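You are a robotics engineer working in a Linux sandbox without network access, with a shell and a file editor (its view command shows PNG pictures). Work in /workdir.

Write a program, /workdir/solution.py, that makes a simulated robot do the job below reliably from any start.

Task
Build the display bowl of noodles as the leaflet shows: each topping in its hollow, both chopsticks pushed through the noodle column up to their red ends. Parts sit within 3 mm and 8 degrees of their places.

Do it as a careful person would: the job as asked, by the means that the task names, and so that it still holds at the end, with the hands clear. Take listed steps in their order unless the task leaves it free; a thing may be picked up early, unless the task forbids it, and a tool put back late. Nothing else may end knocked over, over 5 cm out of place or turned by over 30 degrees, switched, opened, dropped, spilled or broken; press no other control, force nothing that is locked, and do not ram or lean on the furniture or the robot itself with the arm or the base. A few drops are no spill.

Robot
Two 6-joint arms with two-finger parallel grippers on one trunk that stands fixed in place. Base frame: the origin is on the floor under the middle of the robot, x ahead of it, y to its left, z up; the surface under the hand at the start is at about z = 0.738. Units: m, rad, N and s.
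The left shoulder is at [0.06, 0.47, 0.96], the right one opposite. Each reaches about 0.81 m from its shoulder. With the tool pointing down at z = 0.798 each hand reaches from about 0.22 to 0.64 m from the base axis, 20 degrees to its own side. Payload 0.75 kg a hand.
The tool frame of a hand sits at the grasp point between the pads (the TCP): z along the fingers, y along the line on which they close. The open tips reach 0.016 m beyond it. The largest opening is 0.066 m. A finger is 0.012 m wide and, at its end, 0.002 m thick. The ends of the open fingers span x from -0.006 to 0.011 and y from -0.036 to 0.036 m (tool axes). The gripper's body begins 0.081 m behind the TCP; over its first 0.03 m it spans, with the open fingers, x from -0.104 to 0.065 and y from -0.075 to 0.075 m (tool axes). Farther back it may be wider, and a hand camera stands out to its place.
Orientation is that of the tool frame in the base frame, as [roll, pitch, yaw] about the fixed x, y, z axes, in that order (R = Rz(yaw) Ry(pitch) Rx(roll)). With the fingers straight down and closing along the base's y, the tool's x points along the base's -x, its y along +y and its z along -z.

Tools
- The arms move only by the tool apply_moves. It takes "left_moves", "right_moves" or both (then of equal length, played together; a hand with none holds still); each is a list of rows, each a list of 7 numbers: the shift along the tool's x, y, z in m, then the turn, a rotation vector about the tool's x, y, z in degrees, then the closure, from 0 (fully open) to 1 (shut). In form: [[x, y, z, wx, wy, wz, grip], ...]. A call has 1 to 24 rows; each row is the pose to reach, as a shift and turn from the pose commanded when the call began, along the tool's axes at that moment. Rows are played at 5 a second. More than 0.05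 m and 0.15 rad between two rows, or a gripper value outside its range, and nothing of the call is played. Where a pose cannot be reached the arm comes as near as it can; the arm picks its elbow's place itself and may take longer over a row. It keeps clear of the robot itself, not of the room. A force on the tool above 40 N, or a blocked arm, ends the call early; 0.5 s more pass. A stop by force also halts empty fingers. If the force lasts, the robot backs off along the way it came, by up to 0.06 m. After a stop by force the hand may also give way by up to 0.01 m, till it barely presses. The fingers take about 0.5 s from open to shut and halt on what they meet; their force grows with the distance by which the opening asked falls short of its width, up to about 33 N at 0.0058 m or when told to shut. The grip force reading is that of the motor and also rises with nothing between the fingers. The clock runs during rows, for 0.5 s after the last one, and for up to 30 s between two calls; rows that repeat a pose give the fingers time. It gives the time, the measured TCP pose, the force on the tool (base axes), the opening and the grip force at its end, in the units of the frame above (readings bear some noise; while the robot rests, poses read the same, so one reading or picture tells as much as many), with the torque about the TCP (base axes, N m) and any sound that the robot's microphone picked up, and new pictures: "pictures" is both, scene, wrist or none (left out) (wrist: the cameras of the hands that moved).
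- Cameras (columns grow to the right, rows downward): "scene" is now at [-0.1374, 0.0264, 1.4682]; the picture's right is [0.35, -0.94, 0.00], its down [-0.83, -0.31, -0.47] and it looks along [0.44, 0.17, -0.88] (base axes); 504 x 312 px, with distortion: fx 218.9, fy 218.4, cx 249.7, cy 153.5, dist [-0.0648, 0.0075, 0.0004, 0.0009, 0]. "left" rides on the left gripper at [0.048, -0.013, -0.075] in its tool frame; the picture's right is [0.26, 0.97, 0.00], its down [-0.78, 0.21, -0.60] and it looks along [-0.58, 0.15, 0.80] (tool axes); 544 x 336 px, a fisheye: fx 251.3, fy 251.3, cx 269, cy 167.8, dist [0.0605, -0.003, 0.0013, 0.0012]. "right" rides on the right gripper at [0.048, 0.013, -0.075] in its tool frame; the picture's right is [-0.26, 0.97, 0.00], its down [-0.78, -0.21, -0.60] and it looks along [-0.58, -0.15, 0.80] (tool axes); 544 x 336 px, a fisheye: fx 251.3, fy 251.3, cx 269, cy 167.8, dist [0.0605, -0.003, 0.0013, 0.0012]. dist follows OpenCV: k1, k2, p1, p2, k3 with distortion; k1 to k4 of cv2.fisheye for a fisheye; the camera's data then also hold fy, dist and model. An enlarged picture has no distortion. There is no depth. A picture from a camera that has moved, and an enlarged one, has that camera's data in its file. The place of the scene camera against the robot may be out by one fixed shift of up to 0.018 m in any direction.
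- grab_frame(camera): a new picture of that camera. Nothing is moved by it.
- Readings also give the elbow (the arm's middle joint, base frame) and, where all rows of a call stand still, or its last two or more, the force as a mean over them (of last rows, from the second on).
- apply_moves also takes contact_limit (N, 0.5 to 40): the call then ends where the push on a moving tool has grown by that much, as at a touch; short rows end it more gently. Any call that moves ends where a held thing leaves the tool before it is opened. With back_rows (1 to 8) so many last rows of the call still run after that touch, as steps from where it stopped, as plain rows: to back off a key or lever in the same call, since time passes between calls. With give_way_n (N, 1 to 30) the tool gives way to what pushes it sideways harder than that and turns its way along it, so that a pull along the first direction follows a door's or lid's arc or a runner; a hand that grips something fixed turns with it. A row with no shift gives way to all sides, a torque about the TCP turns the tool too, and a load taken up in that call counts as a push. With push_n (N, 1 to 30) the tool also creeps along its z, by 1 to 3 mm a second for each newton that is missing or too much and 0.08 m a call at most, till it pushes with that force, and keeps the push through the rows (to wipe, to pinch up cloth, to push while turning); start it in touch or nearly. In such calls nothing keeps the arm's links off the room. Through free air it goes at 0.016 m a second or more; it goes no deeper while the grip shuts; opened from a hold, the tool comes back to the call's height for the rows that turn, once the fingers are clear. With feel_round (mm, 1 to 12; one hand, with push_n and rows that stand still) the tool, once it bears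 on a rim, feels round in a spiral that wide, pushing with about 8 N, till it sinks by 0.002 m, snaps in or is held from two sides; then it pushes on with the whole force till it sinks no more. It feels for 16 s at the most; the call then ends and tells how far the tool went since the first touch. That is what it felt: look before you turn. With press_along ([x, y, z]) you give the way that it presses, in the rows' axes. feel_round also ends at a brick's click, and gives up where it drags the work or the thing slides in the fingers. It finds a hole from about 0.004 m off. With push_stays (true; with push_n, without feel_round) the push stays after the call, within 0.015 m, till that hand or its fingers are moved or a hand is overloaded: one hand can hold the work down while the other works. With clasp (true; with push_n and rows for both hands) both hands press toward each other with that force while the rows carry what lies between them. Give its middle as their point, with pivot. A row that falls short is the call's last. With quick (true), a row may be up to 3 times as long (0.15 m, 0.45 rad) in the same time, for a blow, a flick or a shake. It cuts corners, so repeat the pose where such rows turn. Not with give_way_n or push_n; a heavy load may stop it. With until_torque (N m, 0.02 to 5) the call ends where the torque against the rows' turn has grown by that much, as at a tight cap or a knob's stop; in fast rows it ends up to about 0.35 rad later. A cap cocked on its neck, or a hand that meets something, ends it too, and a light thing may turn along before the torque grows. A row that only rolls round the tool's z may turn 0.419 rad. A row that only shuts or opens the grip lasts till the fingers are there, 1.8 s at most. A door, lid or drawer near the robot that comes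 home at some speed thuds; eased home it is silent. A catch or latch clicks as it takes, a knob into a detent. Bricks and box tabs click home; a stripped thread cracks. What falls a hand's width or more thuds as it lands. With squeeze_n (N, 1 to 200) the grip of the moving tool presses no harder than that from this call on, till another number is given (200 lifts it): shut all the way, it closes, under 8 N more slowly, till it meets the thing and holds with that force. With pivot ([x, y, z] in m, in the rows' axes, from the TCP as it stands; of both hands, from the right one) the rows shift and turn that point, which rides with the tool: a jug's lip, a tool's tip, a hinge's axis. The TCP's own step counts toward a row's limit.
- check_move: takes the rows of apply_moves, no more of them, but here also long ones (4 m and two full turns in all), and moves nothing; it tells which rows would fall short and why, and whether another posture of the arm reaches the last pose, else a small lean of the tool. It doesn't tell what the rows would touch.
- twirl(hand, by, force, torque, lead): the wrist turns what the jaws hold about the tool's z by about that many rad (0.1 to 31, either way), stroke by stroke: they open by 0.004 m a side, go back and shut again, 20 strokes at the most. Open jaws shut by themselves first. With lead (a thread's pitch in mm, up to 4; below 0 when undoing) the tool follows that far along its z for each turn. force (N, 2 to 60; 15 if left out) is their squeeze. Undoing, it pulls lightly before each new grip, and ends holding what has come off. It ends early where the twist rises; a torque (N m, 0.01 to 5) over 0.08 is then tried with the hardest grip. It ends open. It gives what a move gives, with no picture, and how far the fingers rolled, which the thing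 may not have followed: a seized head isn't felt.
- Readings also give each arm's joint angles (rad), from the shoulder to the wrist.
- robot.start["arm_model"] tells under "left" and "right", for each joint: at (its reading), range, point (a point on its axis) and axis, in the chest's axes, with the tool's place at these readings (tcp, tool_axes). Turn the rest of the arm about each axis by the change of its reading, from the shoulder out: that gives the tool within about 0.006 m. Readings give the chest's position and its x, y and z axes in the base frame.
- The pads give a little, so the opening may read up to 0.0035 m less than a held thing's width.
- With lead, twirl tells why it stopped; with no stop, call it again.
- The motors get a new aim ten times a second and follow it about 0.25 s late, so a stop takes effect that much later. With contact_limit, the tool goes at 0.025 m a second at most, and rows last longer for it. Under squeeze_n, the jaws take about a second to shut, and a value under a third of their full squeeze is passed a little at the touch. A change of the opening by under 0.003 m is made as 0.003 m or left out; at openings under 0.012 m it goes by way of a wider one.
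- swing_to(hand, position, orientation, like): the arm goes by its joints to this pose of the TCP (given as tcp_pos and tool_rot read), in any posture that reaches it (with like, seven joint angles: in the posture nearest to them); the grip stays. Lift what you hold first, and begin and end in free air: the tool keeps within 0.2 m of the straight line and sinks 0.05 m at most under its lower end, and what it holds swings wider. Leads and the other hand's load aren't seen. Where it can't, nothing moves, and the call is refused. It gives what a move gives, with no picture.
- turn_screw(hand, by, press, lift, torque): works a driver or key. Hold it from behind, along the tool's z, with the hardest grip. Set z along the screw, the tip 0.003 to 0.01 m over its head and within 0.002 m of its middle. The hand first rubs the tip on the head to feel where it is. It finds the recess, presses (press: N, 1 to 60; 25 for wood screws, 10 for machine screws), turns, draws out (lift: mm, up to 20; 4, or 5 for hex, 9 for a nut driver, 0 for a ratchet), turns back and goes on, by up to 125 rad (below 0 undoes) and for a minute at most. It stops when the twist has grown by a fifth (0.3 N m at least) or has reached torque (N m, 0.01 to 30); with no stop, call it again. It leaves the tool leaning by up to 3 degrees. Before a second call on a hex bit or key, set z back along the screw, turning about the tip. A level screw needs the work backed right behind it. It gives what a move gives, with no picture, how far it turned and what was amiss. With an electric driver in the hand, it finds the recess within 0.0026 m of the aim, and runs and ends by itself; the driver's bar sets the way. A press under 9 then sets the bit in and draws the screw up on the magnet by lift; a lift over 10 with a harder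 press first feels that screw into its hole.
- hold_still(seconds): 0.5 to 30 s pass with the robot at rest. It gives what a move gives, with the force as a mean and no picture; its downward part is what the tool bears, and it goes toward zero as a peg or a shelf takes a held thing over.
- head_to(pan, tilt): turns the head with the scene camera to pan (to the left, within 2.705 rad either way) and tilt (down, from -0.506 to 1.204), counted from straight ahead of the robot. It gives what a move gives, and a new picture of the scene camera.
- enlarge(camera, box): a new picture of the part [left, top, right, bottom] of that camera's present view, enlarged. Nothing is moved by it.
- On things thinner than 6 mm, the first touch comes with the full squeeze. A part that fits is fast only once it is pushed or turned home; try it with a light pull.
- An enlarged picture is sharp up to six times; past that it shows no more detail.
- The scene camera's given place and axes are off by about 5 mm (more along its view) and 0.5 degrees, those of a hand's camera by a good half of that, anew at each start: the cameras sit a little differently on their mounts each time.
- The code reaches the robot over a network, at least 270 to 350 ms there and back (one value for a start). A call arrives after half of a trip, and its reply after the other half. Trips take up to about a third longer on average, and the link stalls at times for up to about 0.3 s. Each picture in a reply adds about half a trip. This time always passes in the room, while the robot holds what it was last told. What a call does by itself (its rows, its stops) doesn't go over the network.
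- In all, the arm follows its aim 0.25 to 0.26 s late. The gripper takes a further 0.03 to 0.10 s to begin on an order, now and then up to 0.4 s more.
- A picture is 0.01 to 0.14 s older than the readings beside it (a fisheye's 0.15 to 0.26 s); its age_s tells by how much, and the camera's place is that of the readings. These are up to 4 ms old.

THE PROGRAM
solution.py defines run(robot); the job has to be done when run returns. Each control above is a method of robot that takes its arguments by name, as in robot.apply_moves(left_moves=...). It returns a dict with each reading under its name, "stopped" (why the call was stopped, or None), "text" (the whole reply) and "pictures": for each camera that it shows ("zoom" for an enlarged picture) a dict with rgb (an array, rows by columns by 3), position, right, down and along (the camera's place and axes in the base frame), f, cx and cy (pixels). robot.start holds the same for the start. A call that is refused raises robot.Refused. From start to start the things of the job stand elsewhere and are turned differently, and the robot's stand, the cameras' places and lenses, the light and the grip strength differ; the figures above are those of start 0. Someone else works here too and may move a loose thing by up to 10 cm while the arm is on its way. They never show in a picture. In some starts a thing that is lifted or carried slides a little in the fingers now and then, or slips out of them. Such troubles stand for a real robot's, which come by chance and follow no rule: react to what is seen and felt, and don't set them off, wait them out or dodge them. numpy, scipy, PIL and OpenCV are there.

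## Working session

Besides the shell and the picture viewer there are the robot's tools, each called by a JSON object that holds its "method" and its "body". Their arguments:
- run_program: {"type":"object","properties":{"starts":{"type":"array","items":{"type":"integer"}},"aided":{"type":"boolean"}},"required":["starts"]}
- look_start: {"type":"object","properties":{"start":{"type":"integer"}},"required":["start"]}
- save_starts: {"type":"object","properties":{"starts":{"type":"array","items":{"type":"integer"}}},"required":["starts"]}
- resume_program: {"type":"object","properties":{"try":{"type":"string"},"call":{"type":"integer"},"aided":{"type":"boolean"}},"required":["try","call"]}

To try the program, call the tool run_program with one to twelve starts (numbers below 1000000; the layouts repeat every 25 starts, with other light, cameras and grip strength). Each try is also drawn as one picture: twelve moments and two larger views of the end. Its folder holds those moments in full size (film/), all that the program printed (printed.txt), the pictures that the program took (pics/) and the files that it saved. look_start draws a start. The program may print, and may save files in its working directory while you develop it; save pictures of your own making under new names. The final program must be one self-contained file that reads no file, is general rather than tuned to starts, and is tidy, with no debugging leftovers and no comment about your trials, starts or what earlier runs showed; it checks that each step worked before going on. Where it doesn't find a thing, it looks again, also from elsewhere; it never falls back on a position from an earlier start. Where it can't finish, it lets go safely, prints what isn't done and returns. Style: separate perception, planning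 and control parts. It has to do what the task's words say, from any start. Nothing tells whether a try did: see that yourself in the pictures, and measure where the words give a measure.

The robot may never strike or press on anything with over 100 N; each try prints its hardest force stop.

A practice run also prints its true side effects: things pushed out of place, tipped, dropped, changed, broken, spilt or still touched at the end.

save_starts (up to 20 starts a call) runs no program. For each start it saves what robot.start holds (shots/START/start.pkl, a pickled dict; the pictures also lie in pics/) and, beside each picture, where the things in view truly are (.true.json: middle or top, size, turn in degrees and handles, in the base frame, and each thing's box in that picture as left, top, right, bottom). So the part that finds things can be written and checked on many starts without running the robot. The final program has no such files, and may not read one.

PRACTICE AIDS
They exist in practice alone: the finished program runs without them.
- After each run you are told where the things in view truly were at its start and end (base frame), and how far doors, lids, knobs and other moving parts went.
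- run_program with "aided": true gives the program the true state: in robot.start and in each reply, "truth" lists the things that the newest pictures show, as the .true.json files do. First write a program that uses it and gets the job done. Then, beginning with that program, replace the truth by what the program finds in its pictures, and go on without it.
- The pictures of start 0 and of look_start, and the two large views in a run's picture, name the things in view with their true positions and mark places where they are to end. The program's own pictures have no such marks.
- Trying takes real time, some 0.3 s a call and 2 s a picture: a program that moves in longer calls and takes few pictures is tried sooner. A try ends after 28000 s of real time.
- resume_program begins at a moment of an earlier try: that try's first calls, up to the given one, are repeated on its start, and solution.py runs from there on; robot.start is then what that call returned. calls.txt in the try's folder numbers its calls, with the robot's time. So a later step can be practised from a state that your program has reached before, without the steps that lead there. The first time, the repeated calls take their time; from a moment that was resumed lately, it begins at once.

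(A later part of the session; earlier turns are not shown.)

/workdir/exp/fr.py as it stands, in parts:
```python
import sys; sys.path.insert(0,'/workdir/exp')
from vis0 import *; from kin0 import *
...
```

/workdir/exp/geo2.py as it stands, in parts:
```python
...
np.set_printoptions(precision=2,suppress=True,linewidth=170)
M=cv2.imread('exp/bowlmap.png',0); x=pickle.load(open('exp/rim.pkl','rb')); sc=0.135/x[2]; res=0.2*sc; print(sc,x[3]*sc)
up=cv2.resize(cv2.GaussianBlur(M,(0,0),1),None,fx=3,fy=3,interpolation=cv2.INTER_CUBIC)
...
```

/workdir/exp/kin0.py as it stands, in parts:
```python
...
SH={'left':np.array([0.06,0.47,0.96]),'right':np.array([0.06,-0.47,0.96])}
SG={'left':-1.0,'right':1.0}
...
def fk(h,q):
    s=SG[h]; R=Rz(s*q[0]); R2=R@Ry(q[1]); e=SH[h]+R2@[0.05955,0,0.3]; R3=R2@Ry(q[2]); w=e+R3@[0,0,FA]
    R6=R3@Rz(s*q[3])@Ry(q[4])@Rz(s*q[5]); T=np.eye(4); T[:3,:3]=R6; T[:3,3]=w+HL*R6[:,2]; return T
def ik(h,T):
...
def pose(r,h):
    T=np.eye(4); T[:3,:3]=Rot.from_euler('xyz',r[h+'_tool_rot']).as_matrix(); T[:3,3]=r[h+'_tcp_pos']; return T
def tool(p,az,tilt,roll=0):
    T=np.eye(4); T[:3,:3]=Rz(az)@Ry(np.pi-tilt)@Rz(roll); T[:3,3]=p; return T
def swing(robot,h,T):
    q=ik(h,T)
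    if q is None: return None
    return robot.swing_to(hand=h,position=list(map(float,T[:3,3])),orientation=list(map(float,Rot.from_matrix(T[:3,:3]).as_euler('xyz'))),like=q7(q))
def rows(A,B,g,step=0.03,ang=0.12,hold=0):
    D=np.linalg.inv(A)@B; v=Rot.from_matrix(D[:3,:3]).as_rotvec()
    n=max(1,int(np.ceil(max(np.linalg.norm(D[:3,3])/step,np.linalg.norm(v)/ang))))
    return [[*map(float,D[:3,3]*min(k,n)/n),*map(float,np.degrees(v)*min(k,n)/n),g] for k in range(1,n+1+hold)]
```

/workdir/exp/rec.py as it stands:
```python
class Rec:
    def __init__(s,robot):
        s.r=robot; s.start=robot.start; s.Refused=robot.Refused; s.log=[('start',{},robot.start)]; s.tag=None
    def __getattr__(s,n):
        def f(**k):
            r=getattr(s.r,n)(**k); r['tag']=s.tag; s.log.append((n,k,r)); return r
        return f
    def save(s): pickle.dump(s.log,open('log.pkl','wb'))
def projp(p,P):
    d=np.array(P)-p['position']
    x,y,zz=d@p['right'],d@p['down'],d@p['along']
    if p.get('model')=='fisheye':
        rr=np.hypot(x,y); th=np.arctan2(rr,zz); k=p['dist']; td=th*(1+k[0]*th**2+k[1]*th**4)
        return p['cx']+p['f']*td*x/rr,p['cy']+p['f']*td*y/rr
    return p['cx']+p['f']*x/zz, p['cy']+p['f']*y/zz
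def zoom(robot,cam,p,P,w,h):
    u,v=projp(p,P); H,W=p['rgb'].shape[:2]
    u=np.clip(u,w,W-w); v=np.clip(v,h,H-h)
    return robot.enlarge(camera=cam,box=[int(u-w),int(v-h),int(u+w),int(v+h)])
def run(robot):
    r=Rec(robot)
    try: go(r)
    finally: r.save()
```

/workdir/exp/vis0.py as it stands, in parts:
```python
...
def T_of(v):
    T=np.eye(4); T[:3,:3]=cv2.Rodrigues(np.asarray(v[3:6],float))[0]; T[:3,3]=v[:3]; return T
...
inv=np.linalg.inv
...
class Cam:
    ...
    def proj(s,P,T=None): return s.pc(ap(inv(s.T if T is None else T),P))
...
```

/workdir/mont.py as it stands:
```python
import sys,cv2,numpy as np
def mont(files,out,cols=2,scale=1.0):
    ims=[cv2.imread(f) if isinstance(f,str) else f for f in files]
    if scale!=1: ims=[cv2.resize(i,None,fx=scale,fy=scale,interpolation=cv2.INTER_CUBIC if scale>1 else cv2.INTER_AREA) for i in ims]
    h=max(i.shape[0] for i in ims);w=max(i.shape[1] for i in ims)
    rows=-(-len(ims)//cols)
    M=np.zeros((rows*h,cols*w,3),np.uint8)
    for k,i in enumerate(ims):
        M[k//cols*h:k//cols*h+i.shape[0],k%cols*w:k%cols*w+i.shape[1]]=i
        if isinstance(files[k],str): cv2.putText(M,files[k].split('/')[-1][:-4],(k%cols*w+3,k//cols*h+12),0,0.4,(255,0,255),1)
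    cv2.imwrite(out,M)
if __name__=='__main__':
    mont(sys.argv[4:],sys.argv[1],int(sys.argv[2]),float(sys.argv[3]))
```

View /workdir/pics/b.png

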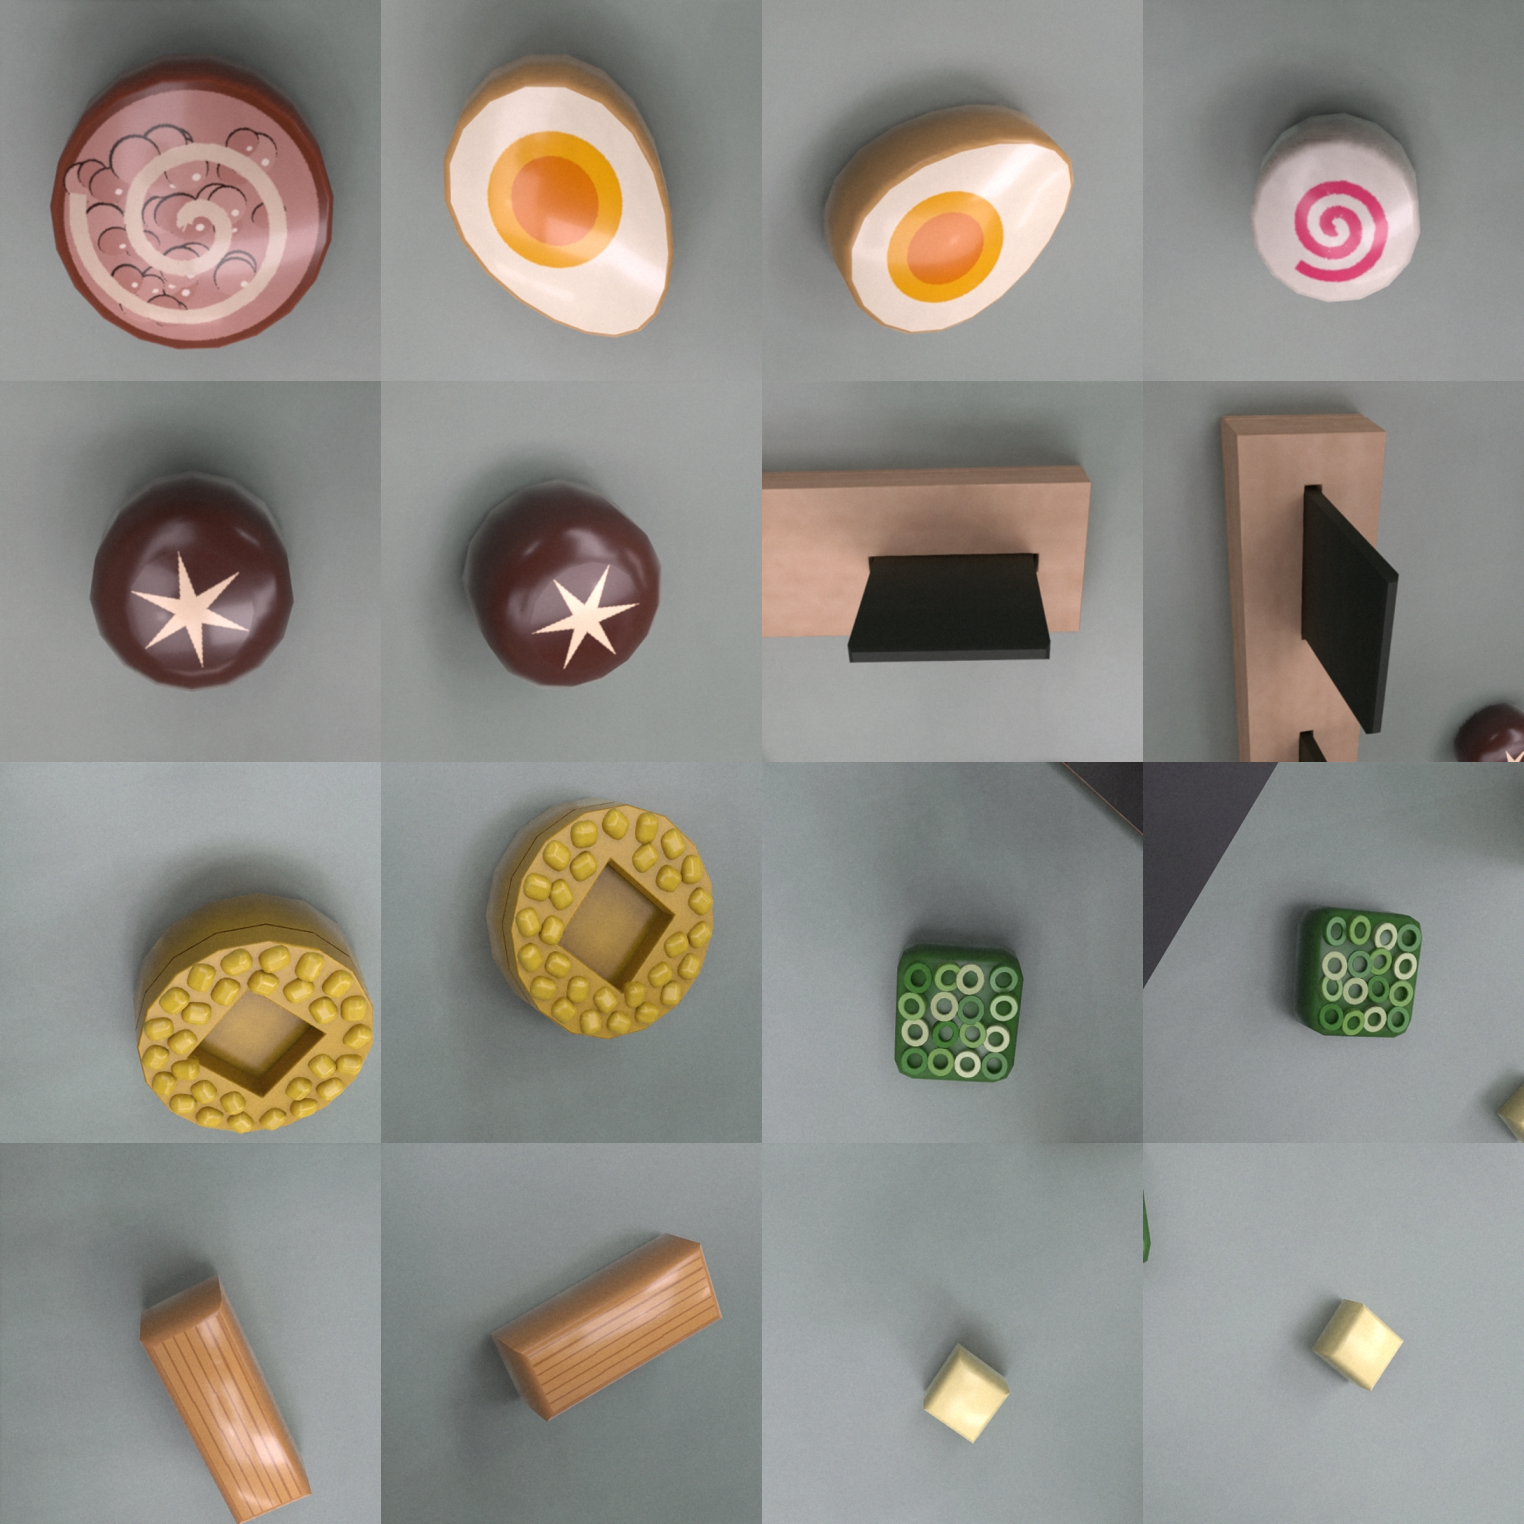

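View /workdir/pics/a.png

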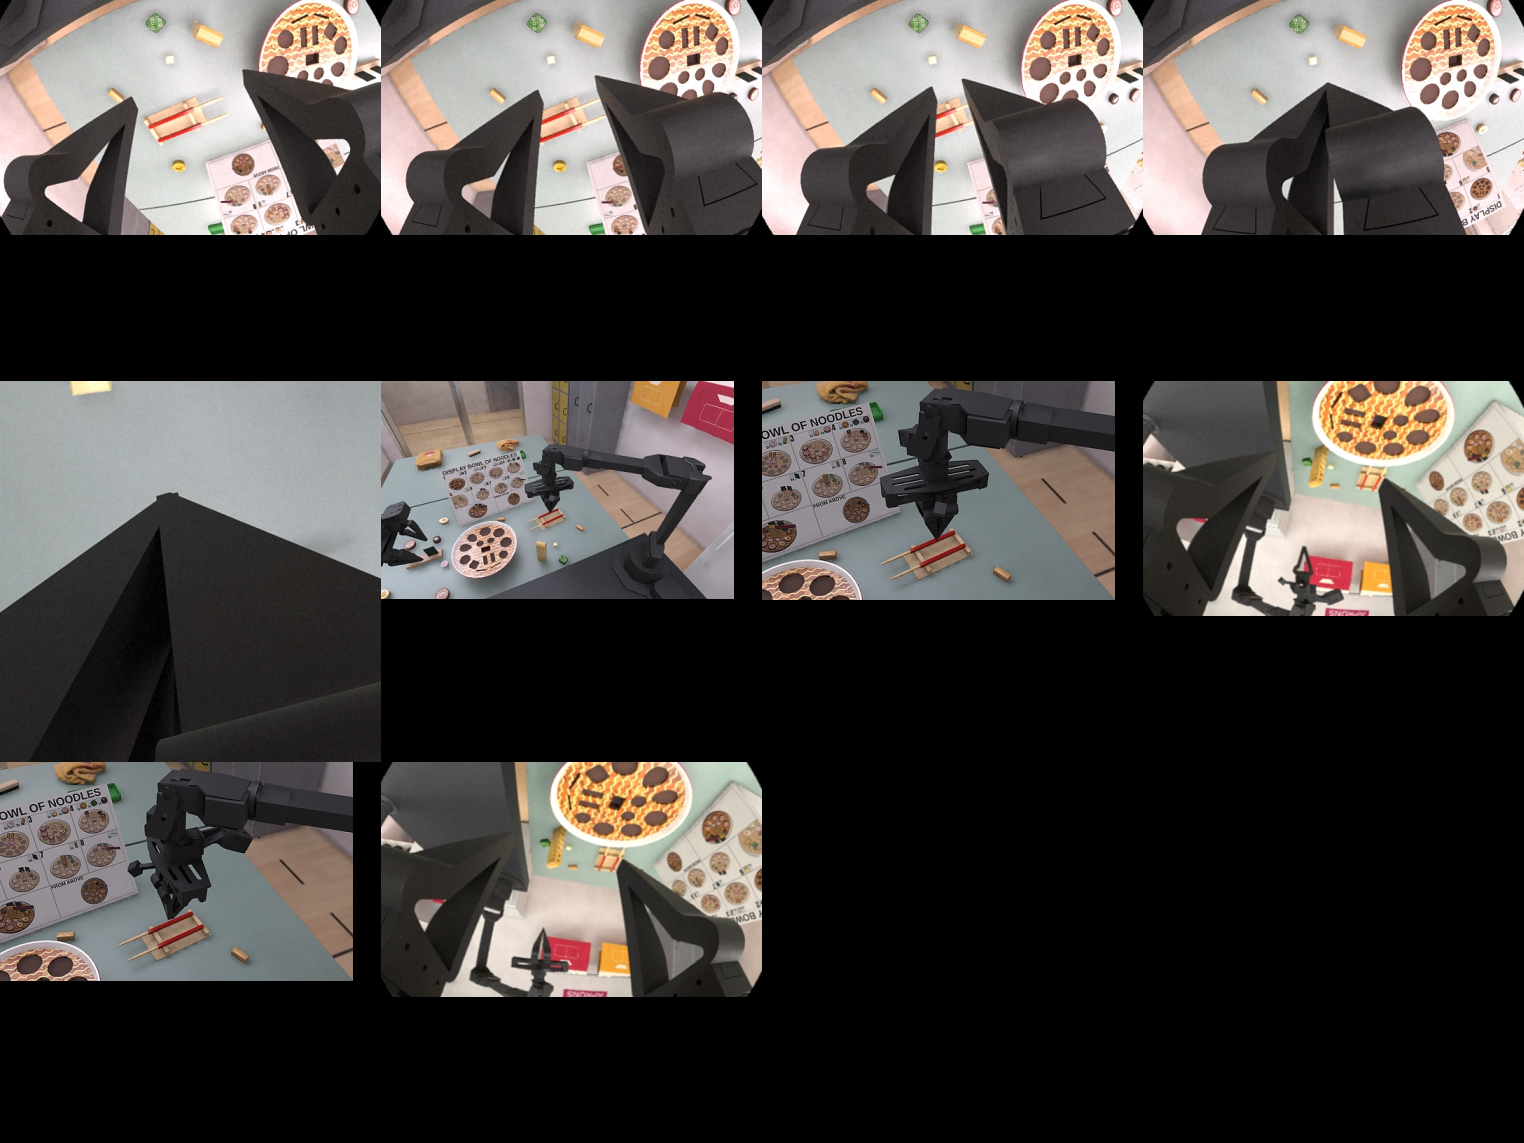

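```bash
cd /workdir
cat > exp/e3.py <<'E'
OFF={'left':np.radians([0.26,-0.01,-0.12,-0.68,0.55,-3.45]),'right':np.radians([-0.59,0.15,-1.04,4.42,-0.44,-0.3])}
def cmd(h,T):
    q=ik(h,T)
    return None if q is None else fk(h,q-OFF[h]-[0,0.018,0.009,0,0,0])
def go(robot):
    tr=robot.start['truth']; B=np.array(tr[0]['centre']); zt=tr[0]['foot_top_z'][0]
    X={}
    for h in SH:
        c=robot.start['pictures'][h]; C=np.eye(4); C[:3,:3]=np.c_[c['right'],c['down'],c['along']]; C[:3,3]=c['position']; X[h]=np.linalg.inv(pose(robot.start,h))@C
    swing(robot,'left',tool([0.25,0.55,1.05],0,0)); swing(robot,'right',tool([0.25,-0.55,1.05],0,0))
    def view(h,P,tag,az,tilt,roll,d,w=45,off=0.015,also=()):
        robot.tag=tag
        T=tool([0,0,0],az,tilt,roll); T[:3,3]=np.array(P)-T[:3,:3]@[-off,0,d]
        C=cmd(h,T)
        if C is None: print('no',tag); return
        try: swing(robot,h,C)
        except robot.Refused as e: print(tag,e); return
        r=robot.hold_still(seconds=0.5); Tt=fk(h,ik(h,pose(r,h))+OFF[h])@X[h]
        p=dict(robot.start['pictures'][h]); p.update(position=Tt[:3,3],right=Tt[:3,0],down=Tt[:3,1],along=Tt[:3,2])
        r=zoom(robot,h,p,P,w,w)
        for t in r['truth']:
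            if ('col' in t['name'] or 'chop' in t['name']): print(t)
        for Q,w in also: zoom(robot,h,p,Q,w,w)
    robot.tag='grip'
    p=robot.head_to(pan=-0.2,tilt=0.9)['pictures']['scene']
    P=np.array([0.3,-0.1,1.0]); ray=P-p['position']; ray/=np.linalg.norm(ray); z=np.cross([0,0,1],ray); z/=np.linalg.norm(z); z=Rot.from_rotvec(ray*0.5).apply(z); z=z if z[1]>0 else -z
    for R in (np.c_[ray,np.cross(z,ray),z],np.c_[np.cross(ray,z),ray,z],np.c_[np.cross(-ray,z),-ray,z]):
        T=np.eye(4); T[:3,:3]=R; T[:3,3]=P+z*0.06
        try: swing(robot,'right',cmd('right',T))
        except Exception as e: print(e); continue
        robot.hold_still(seconds=0.5); zoom(robot,'scene',p,P-z*0.02,80,60); zoom(robot,'scene',p,P+z*0.04,40,25)
    swing(robot,'right',tool([0.25,-0.55,1.05],0,0))
    view('right',[0.47,-0.22,0.759],'chop',0.8,0,0,0.14,90,0.03)
    view('right',[0.47,-0.15,0.759],'chop',0.0,0.3,0,0.13,70,0.03)
    view('right',[0.47,-0.27,0.759],'chop',0.0,0.6,0,0.14,70,0.03)
    swing(robot,'right',tool([0.25,-0.45,1.05],0,0))
    view('right',[0.29,-0.14,0.83],'col',1.2,0.4,0,0.13,100,0.03)
    view('right',[0.29,-0.14,0.83],'col',0.3,0.5,0,0.13,100,0.03)
    swing(robot,'right',tool([0.25,-0.55,1.05],0,0))
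    view('left',[0.29,-0.14,0.83],'col',-1.3,0.5,0,0.15,80,0.03)
    view('left',[0.76,0.0,0.81],'leaf',-0.3,0.6,0,0.2,80,0.03,[([0.78,-0.1,0.86],50),([0.73,0.1,0.78],50)])
    swing(robot,'left',tool([0.25,0.55,1.05],0,0))
    robot.tag='drag'; Bp=B[:2].copy(); yaw=np.pi/2
    def stroke(h,a0,da,pull):
        nonlocal Bp,yaw
        R=0.131; e=np.array([np.cos(a0),np.sin(a0)]); icr=Bp-0.026*e
        def at(a,s,z): return tool([*(icr+(R+0.026+s)*np.array([np.cos(a),np.sin(a)])),z],a+np.pi,0,-SG[h]*np.pi/2)
        C=cmd(h,at(a0,0,0.93)); swing(robot,h,C)
        def mv(Ts,g):
            nonlocal C
            rr=[rows(C,cmd(h,T),g)[-1] for T in Ts]; C=cmd(h,Ts[-1])
            r=robot.apply_moves(**{h+'_moves':rr+rr[-1:]*2},pictures='none'); print(r['stopped'],r[h+'_tcp_pos'],r[h+'_force'],r[h+'_moment'],r[h+'_gripper_width'])
        mv([at(a0,0,z) for z in np.linspace(0.92,0.828,8)],0.6); mv([at(a0,0,0.828)],1)
        mv([at(a0+da*t,pull*t,0.828) for t in np.linspace(0.05,1,20)],1)
        mv([at(a0+da,pull,0.828)],0.6); mv([at(a0+da,pull,z) for z in np.linspace(0.84,0.93,5)],0.6)
        t=robot.grab_frame(camera=h)['truth'][0]; print('pred',icr+(0.026+pull)*np.array([np.cos(a0+da),np.sin(a0+da)]),np.degrees(yaw+da),t['centre'],t['yaw']); Bp=np.array(t['centre'][:2]); yaw=np.radians(t['yaw'])
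    stroke('left',2.6,-0.8,0); stroke('left',2.6,-0.8,0); stroke('left',2.8,0,0.07); stroke('left',2.6,-1.2,0)
E
cat exp/kin0.py exp/rec.py exp/e3.py > solution.py
```

```text
(no output)
```

{"method": "run_program", "body": {"starts": [7], "aided": true}}

```text
start 7: the program ran to its end; ended at 101 s after 53 calls; force stops 0; side effects: none; picture: runs/007_start7/film.png
truly, at the start (base frame, m): red display bowl middle [0.395, 0.059, 0.78], turned 90.0 degrees; plastic pork slice middle [0.287, 0.254, 0.746], turned -43.0 degrees; plastic pork slice middle [0.59, 0.414, 0.746], turned -152.0 degrees; plastic pork slice middle [0.282, 0.416, 0.746], turned -69.0 degrees; plastic egg half middle [0.69, 0.262, 0.747], turned 67.0 degrees; plastic egg half middle [0.372, 0.48, 0.747], turned 49.0 degrees; plastic fish cake middle [0.239, 0.332, 0.746], turned 5.0 degrees; plastic fish cake middle [0.422, 0.249, 0.746], turned 141.0 degrees; plastic mushroom middle [0.575, 0.29, 0.748], turned 6.0 degrees; plastic sweetcorn heap middle [0.651, -0.321, 0.745], turned -126.0 degrees; plastic butter cube middle [0.33, -0.237, 0.745], turned 171.0 degrees; plastic spring onion heap middle [0.248, -0.24, 0.745], turned 32.0 degrees; plastic bamboo shoot middle [0.584, -0.03, 0.746], turned 73.0 degrees; plastic bamboo shoot middle [0.371, -0.39, 0.746], turned 26.0 degrees; plastic seaweed sheet middle [0.485, 0.296, 0.775], turned -87.0 degrees; plastic seaweed sheet middle [0.481, 0.376, 0.775], turned -87.0 degrees
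truly, at the end (base frame, m): red display bowl middle [0.374, 0.159, 0.78], turned -17.0 degrees; plastic pork slice middle [0.287, 0.254, 0.746], turned -43.0 degrees; plastic pork slice middle [0.282, 0.416, 0.746], turned -69.0 degrees; plastic egg half middle [0.69, 0.262, 0.747], turned 67.0 degrees; plastic egg half middle [0.372, 0.48, 0.747], turned 49.0 degrees; plastic fish cake middle [0.239, 0.332, 0.746], turned 5.0 degrees; plastic mushroom middle [0.575, 0.29, 0.748], turned 6.0 degrees; plastic sweetcorn heap middle [0.651, -0.321, 0.745], turned -126.0 degrees; plastic butter cube middle [0.33, -0.237, 0.745], turned 171.0 degrees; plastic spring onion heap middle [0.248, -0.24, 0.745], turned 32.0 degrees; plastic bamboo shoot middle [0.584, -0.03, 0.746], turned 73.0 degrees; plastic bamboo shoot middle [0.371, -0.39, 0.746], turned 26.0 degrees; plastic seaweed sheet middle [0.485, 0.296, 0.775], turned -87.0 degrees; plastic seaweed sheet middle [0.481, 0.376, 0.775], turned -87.0 degrees; plastic noodle column middle [0.289, -0.158, 0.803], turned -129.0 degrees; red chopstick middle [0.461, -0.245, 0.759], turned -82.0 degrees
'NoneType' object is not subscriptable
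'NoneType' object is not subscriptable
'NoneType' object is not subscriptable
no leaf
None [0.2858, 0.1223, 0.8355] [1.5, -1.4, 4.1] [0.24, 0.08, -0.02] 0.026
None [0.2829, 0.1233, 0.8342] [-0.9, 1.3, 6.6] [0.36, 0.14, 0.2] 0.0084
None [0.3757, 0.1929, 0.8322] [-12.5, 7.6, 5.3] [-0.09, -0.13, 0.01] 0.0076
None [0.3813, 0.1968, 0.831] [-8.5, 8.5, 0.9] [-0.23, -0.13, 0.05] 0.0266
None [0.3817, 0.1993, 0.9224] [0.8, -0.9, -6.1] [-0.09, -0.27, 0.02] 0.0266
pred [0.41137185 0.070917  ] 44.163376389534136 [0.396, 0.065, 0.78] 39.0
None [0.287, 0.1281, 0.8345] [0.0, -0.3, 4.4] [0.21, 0.14, 0.0] 0.0266
None [0.2865, 0.1275, 0.8338] [2.9, -2.6, 3.6] [0.21, 0.15, 0.04] 0.0
None [0.3834, 0.204, 0.8313] [-7.9, 6.1, 3.0] [-0.06, -0.03, 0.07] 0.0
None [0.3835, 0.2039, 0.8313] [-3.6, 3.1, 2.9] [0.09, 0.23, 0.03] 0.026
None [0.3816, 0.2038, 0.9209] [0.4, -0.4, -7.8] [-0.25, -0.13, 0.02] 0.026
pred [0.41237185 0.076917  ] -6.836623610465863 [0.355, 0.127, 0.78] 39.0
None [0.2362, 0.1655, 0.8362] [0.7, -1.3, 4.5] [0.2, 0.13, -0.04] 0.026
None [0.2315, 0.1655, 0.8351] [-2.0, 1.0, 5.2] [0.17, 0.2, -0.13] 0.0078
None [0.2012, 0.1791, 0.8345] [11.2, -10.6, 2.6] [0.24, 0.05, -0.09] 0.0076
None [0.1954, 0.1805, 0.8326] [6.2, -7.0, -1.3] [0.0, 0.06, 0.01] 0.026
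None [0.1882, 0.1859, 0.9253] [-0.2, -1.3, -7.0] [-0.2, -0.15, -0.01] 0.0266
pred [0.28904444 0.15044917] 39.0 [0.328, 0.145, 0.78] 42.0
None [0.2193, 0.2064, 0.8345] [0.5, -2.0, 4.4] [0.26, 0.05, -0.1] 0.0266
None [0.2147, 0.208, 0.8329] [-1.9, -0.2, 8.7] [0.3, 0.22, -0.14] 0.0087
None [0.3748, 0.2894, 0.8289] [-9.0, 7.1, -1.5] [-0.1, -0.27, 0.23] 0.0076
None [0.3765, 0.2873, 0.8301] [-6.5, 3.8, -1.6] [-0.1, -0.22, 0.0] 0.0266
None [0.3756, 0.2877, 0.9267] [0.5, 0.0, -6.6] [-0.19, -0.16, 0.09] 0.0266
pred [0.35469825 0.15721866] -26.75493541569878 [0.374, 0.159, 0.78] -17.0
```

```bash
cd /workdir
python3 - <<'E'
import pickle,sys
from mont import mont
log=pickle.load(open('runs/007_start7/log.pkl','rb'))
mont([p['rgb'][:,:,::-1] for n,k,r in log if r.get('tag') in('chop','col') for p in r.get('pictures',{}).values()],'pics/a.png',3,0.9)
E
```

```text
(no output)
```

View /workdir/pics/a.png

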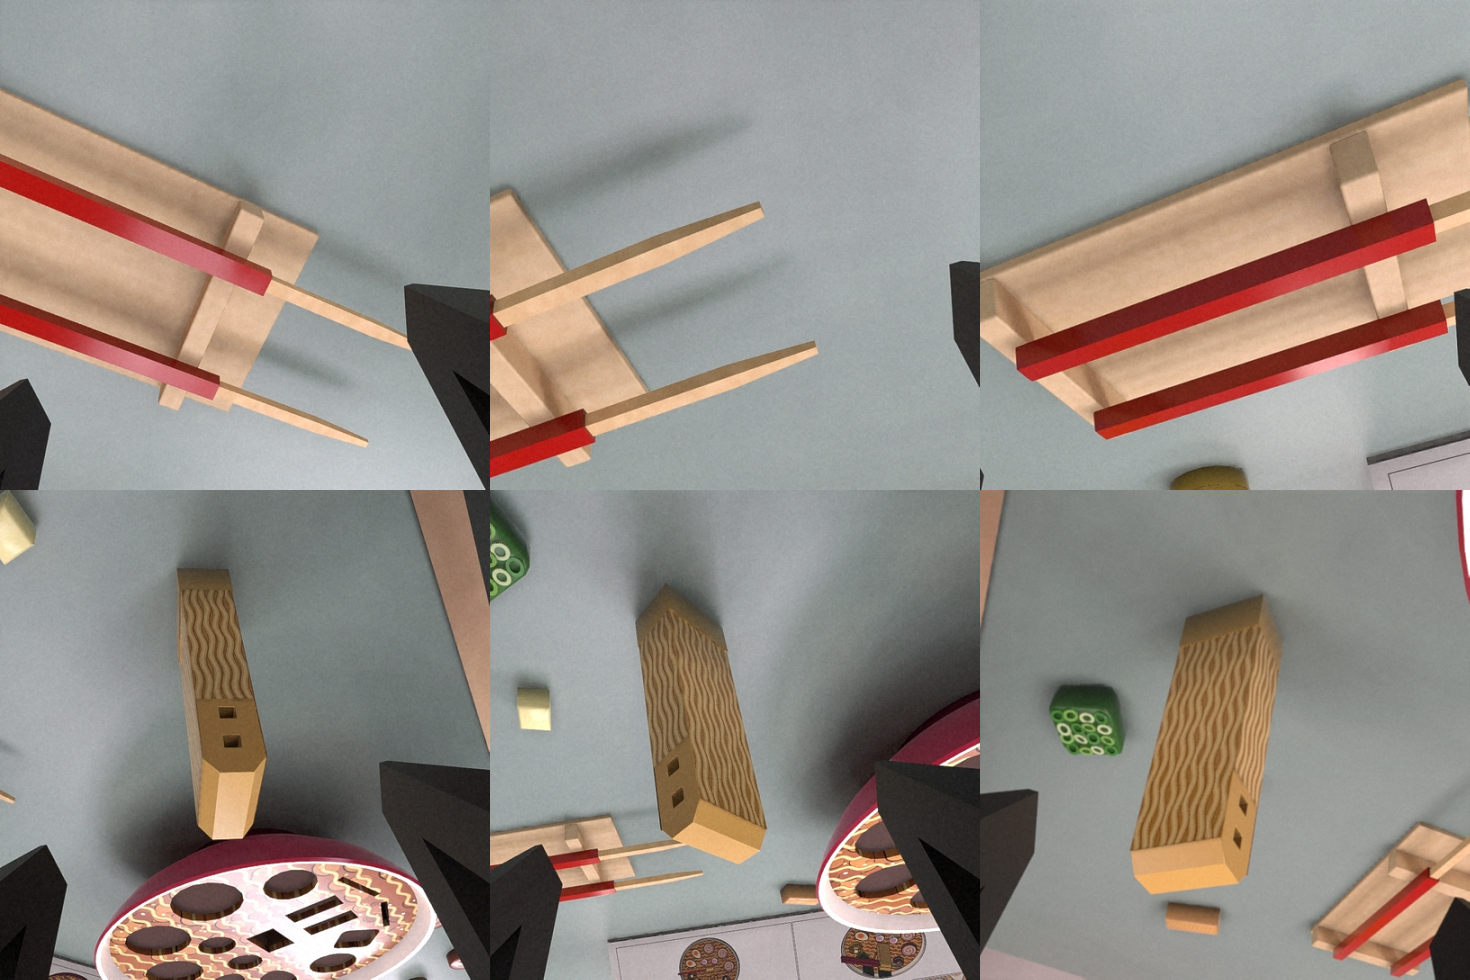

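```bash
cd /workdir
python3 - <<'E'
s=open('exp/e3.py').read()
s=s[:s.index("    robot.tag='grip'")]
s+='''
    robot.tag='grip'
    p=robot.head_to(pan=-0.3,tilt=0.8)['pictures']['scene']
    P=np.array([0.24,-0.13,1.1])
    zoom(robot,'scene',p,P,100,62)
    for roll in np.radians([-160,-130,-100,-70,-40,-10,20,50,80,110,140]):
        T=tool(P,1.1,1.15,roll); T[:3,3]+=T[:3,2]*0.07
        swing(robot,'right',cmd('right',T)); robot.hold_still(seconds=0.5); zoom(robot,'scene',p,P,100,62)
    swing(robot,'right',tool([0.25,-0.55,1.05],0,0))
    for h,i in [('left',3),('left',5),('left',6),('left',8),('right',9),('right',11),('right',13),('right',10)]:
        P=np.array(tr[i]['centre']); d=P-SH[h]; az=np.arctan2(d[1],d[0]); far=np.hypot(*d[:2])>0.42
        if i in (3,6): view(h,P,'side',az+(0.8 if i==3 else 0.9),0.75,0,0.1,45,0.03)
        elif i==8: view(h,P,'side',az-0.4,0.8,0,0.12,45,0.03)
        elif i in (10,11): view(h,P,'side',az-1.1,0.7,0,0.11,45,0.03)
        else: view(h,P,'side',az,0.75,0,0.1,45,0.03)
        robot.apply_moves(**{h+'_moves':[[-0.025*k,0,-0.035*k,0,0,0,0] for k in (1,2,3)]},pictures='none')
    swing(robot,'right',tool([0.25,-0.55,1.05],0,0))
    swing(robot,'left',tool([0.55,0.1,1.0],-0.4,0.3,0)); robot.tag='leaf'; robot.hold_still(seconds=0.5); robot.grab_frame(camera='left')
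    for u,v in ((200,130),(290,130),(200,200),(290,200)): robot.enlarge(camera='left',box=[u-50,v-50,u+50,v+50])
'''
open('exp/e4.py','w').write(s)
E
cat exp/kin0.py exp/rec.py exp/e4.py > solution.py
```

```text
(no output)
```

{"method": "run_program", "body": {"starts": [7], "aided": true}}

```text
start 7: the program ran to its end; ended at 76 s after 61 calls; force stops 0; side effects: none; picture: runs/008_start7/film.png
truly, at the start (base frame, m): red display bowl middle [0.395, 0.059, 0.78], turned 90.0 degrees; plastic pork slice middle [0.287, 0.254, 0.746], turned -43.0 degrees; plastic pork slice middle [0.59, 0.414, 0.746], turned -152.0 degrees; plastic pork slice middle [0.282, 0.416, 0.746], turned -69.0 degrees; plastic egg half middle [0.69, 0.262, 0.747], turned 67.0 degrees; plastic egg half middle [0.372, 0.48, 0.747], turned 49.0 degrees; plastic fish cake middle [0.239, 0.332, 0.746], turned 5.0 degrees; plastic fish cake middle [0.422, 0.249, 0.746], turned 141.0 degrees; plastic mushroom middle [0.575, 0.29, 0.748], turned 6.0 degrees; plastic sweetcorn heap middle [0.651, -0.321, 0.745], turned -126.0 degrees; plastic butter cube middle [0.33, -0.237, 0.745], turned 171.0 degrees; plastic spring onion heap middle [0.248, -0.24, 0.745], turned 32.0 degrees; plastic bamboo shoot middle [0.584, -0.03, 0.746], turned 73.0 degrees; plastic bamboo shoot middle [0.371, -0.39, 0.746], turned 26.0 degrees; plastic seaweed sheet middle [0.485, 0.296, 0.775], turned -87.0 degrees; plastic seaweed sheet middle [0.481, 0.376, 0.775], turned -87.0 degrees
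truly, at the end (base frame, m): red display bowl middle [0.395, 0.059, 0.78], turned 90.0 degrees; plastic pork slice middle [0.287, 0.254, 0.746], turned -43.0 degrees; plastic pork slice middle [0.59, 0.414, 0.746], turned -152.0 degrees; plastic pork slice middle [0.282, 0.416, 0.746], turned -69.0 degrees; plastic egg half middle [0.69, 0.262, 0.747], turned 67.0 degrees; plastic egg half middle [0.372, 0.48, 0.747], turned 49.0 degrees; plastic fish cake middle [0.239, 0.332, 0.746], turned 5.0 degrees; plastic fish cake middle [0.422, 0.249, 0.746], turned 141.0 degrees; plastic mushroom middle [0.575, 0.29, 0.748], turned 6.0 degrees; plastic sweetcorn heap middle [0.651, -0.321, 0.745], turned -126.0 degrees; plastic butter cube middle [0.33, -0.237, 0.745], turned 171.0 degrees; plastic spring onion heap middle [0.248, -0.24, 0.745], turned 32.0 degrees; plastic bamboo shoot middle [0.584, -0.03, 0.746], turned 73.0 degrees; plastic bamboo shoot middle [0.371, -0.39, 0.746], turned 26.0 degrees; plastic seaweed sheet middle [0.485, 0.296, 0.775], turned -87.0 degrees; plastic seaweed sheet middle [0.481, 0.376, 0.775], turned -87.0 degrees
side it found no way there; nothing moved
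no side
side it found no way there; nothing moved
no side
side it found no way there; nothing moved
no side
side it found no way there; nothing moved
```

```bash
cd /workdir; python3 - <<'E'
import pickle,sys,glob
from mont import mont
log=pickle.load(open(sorted(glob.glob('runs/*/log.pkl'))[-1],'rb'))
mont([p['rgb'][:,:,::-1] for n,k,r in log if r.get('tag') in('side','leaf') for p in r.get('pictures',{}).values() if p['rgb'].shape[0]>500],'pics/a.png',4,0.72)
E
```

```text
(no output)
```

View /workdir/pics/a.png

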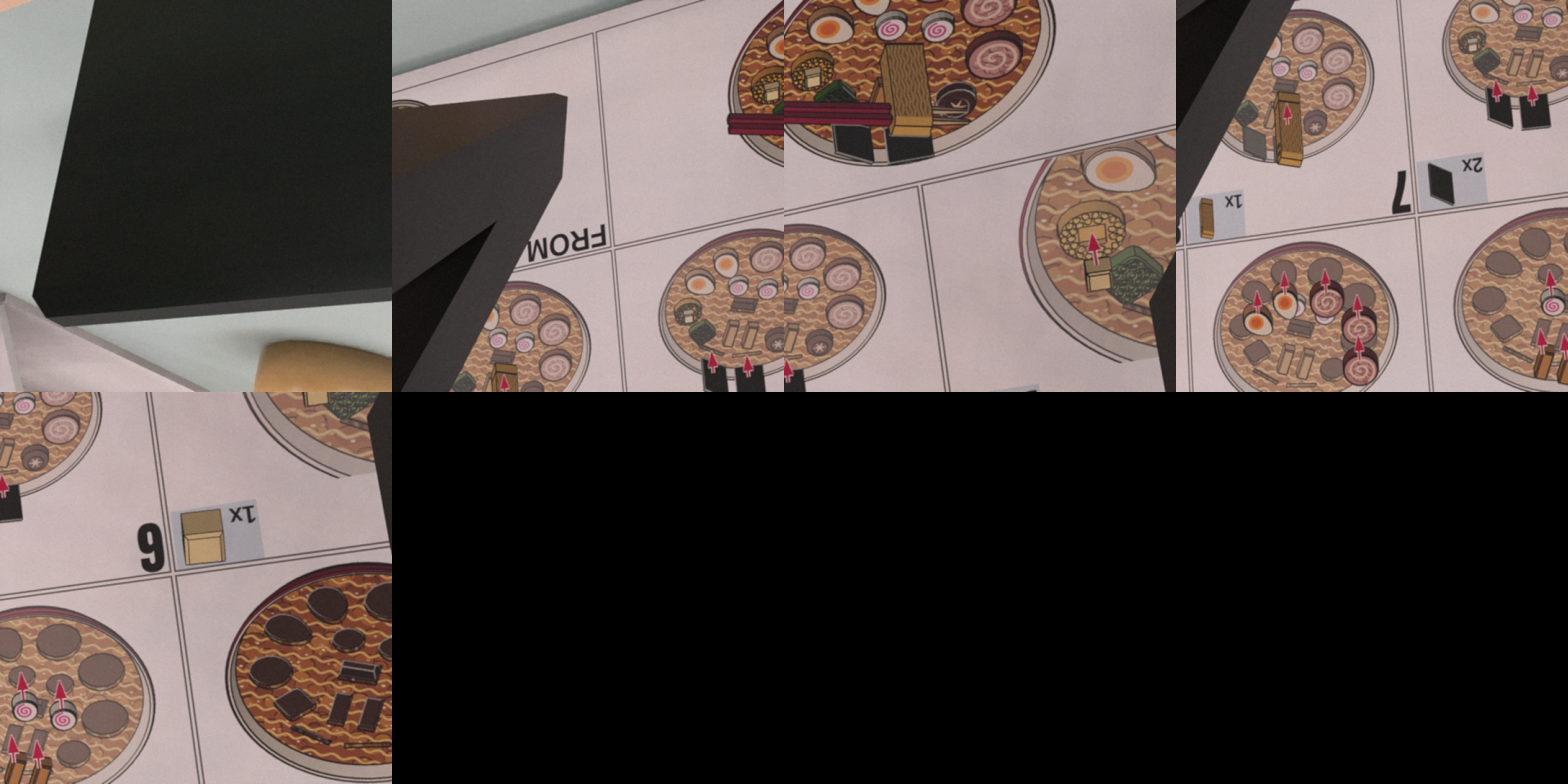

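```bash
cd /workdir; cat > exp/carve.py <<'E'
import sys; sys.path.insert(0,'/workdir/exp'); sys.path.insert(0,'/workdir')
from vis0 import *; from kin0 import *; from mont import mont
np.set_printoptions(precision=2,suppress=True,linewidth=170)
views,Ts0,scn=pickle.load(open('exp/ba7.pkl','rb')); x=pickle.load(open('exp/rim.pkl','rb')); sc=0.135/x[2]
B=T_of([0.395,0.059,0.822-x[3]*sc,0,0,np.pi/2])
def fix(T): T=T.copy(); T[:3,3]=(T[:3,3]-[x[0],x[1],0])*sc; return B@T
Es=inv(scn[0].T)@fix(Ts0); dW=(fix(Ts0)-scn[0].T)[:3,3]
OFF=np.radians([-0.59,0.15,-1.04,4.42,-0.44,-0.3])
log=pickle.load(open('runs/008_start7/log.pkl','rb'))
V=[];r0=None
for n,k,r in log:
    if r.get('tag')!='grip': continue
    if n=='hold_still': r0=r
    if n=='enlarge':
        c=Cam(r['pictures']['zoom']); c.T[:3,:3]=c.T[:3,:3]@Es[:3,:3]; c.T[:3,3]+=dW
        if r0 is None: bg=c.rgb; continue
        V.append((c,inv(fk('right',ik('right',pose(r0,'right'))+OFF))@c.T))
g=np.mgrid[-0.12:0.08:0.002,-0.09:0.091:0.002,-0.24:0.03:0.002].transpose(1,2,3,0).astype(np.float32); cnt=np.zeros(g.shape[:3],int)
for c,T in V:
    m=(c.rgb.max(2)<88).astype(np.uint8); uv=c.proj(g,T).astype(np.float32).reshape(-1,g.shape[2],2)
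    cnt+=(cv2.remap(m,uv[...,0],uv[...,1],cv2.INTER_NEAREST,borderValue=1).reshape(cnt.shape)==0)
occ=cnt==0
a=occ.sum(1).T; b=occ.sum(0).T
ims=[]
for im,x0 in ((a,-120),(b,-90)):
    I=cv2.cvtColor(cv2.resize(np.clip((im>0)*70+im*4,0,255).astype(np.uint8),None,fx=5,fy=5,interpolation=0),cv2.COLOR_GRAY2BGR)
    for v in range(-120,100,20): cv2.line(I,(int((v-x0)*2.5)+2,0),(int((v-x0)*2.5)+2,999),(0,120,0)); cv2.putText(I,str(v),(int((v-x0)*2.5),670),0,0.35,(0,255,255))
    for v in range(-240,30,20): cv2.line(I,(0,int((v+240)*2.5)+2),(999,int((v+240)*2.5)+2),(0,120,0)); cv2.putText(I,str(v),(0,int((v+240)*2.5)),0,0.35,(0,255,255))
    ims.append(I)
ims.append(np.vstack([V[3][0].rgb[...,::-1],V[6][0].rgb[...,::-1]]))
mont(ims,'pics/a.png',3)
for z in list(range(16,-110,-8)):
    s=occ[:,:,(z+240)//2]; P=g[:,:,0,:2][s]*1000
    if len(P): Q=P[abs(P[:,1])>28]; print(z,'x',P[:,0].min().round(),P[:,0].max().round(),'y',P[:,1].min().round(),P[:,1].max().round(),'outer x',Q[:,0].min().round(),Q[:,0].max().round())
E
python3 exp/carve.py
```

```text
-8 x -6.0 10.0 y -38.0 42.0 outer x -6.0 10.0
-16 x -10.0 14.0 y -42.0 46.0 outer x -10.0 14.0
-24 x -14.0 14.0 y -52.0 50.0 outer x -14.0 14.0
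-32 x -16.0 16.0 y -52.0 54.0 outer x -16.0 16.0
-40 x -20.0 18.0 y -56.0 56.0 outer x -20.0 18.0
-48 x -22.0 22.0 y -58.0 58.0 outer x -22.0 22.0
-56 x -26.0 26.0 y -60.0 58.0 outer x -26.0 26.0
-64 x -26.0 24.0 y -60.0 60.0 outer x -26.0 24.0
-72 x -22.0 24.0 y -62.0 60.0 outer x -22.0 24.0
-80 x -24.0 54.0 y -72.0 66.0 outer x -24.0 26.0
-88 x -36.0 58.0 y -74.0 72.0 outer x -24.0 22.0
-96 x -36.0 56.0 y -72.0 68.0 outer x -30.0 26.0
-104 x -38.0 30.0 y -70.0 70.0 outer x -30.0 28.0
```

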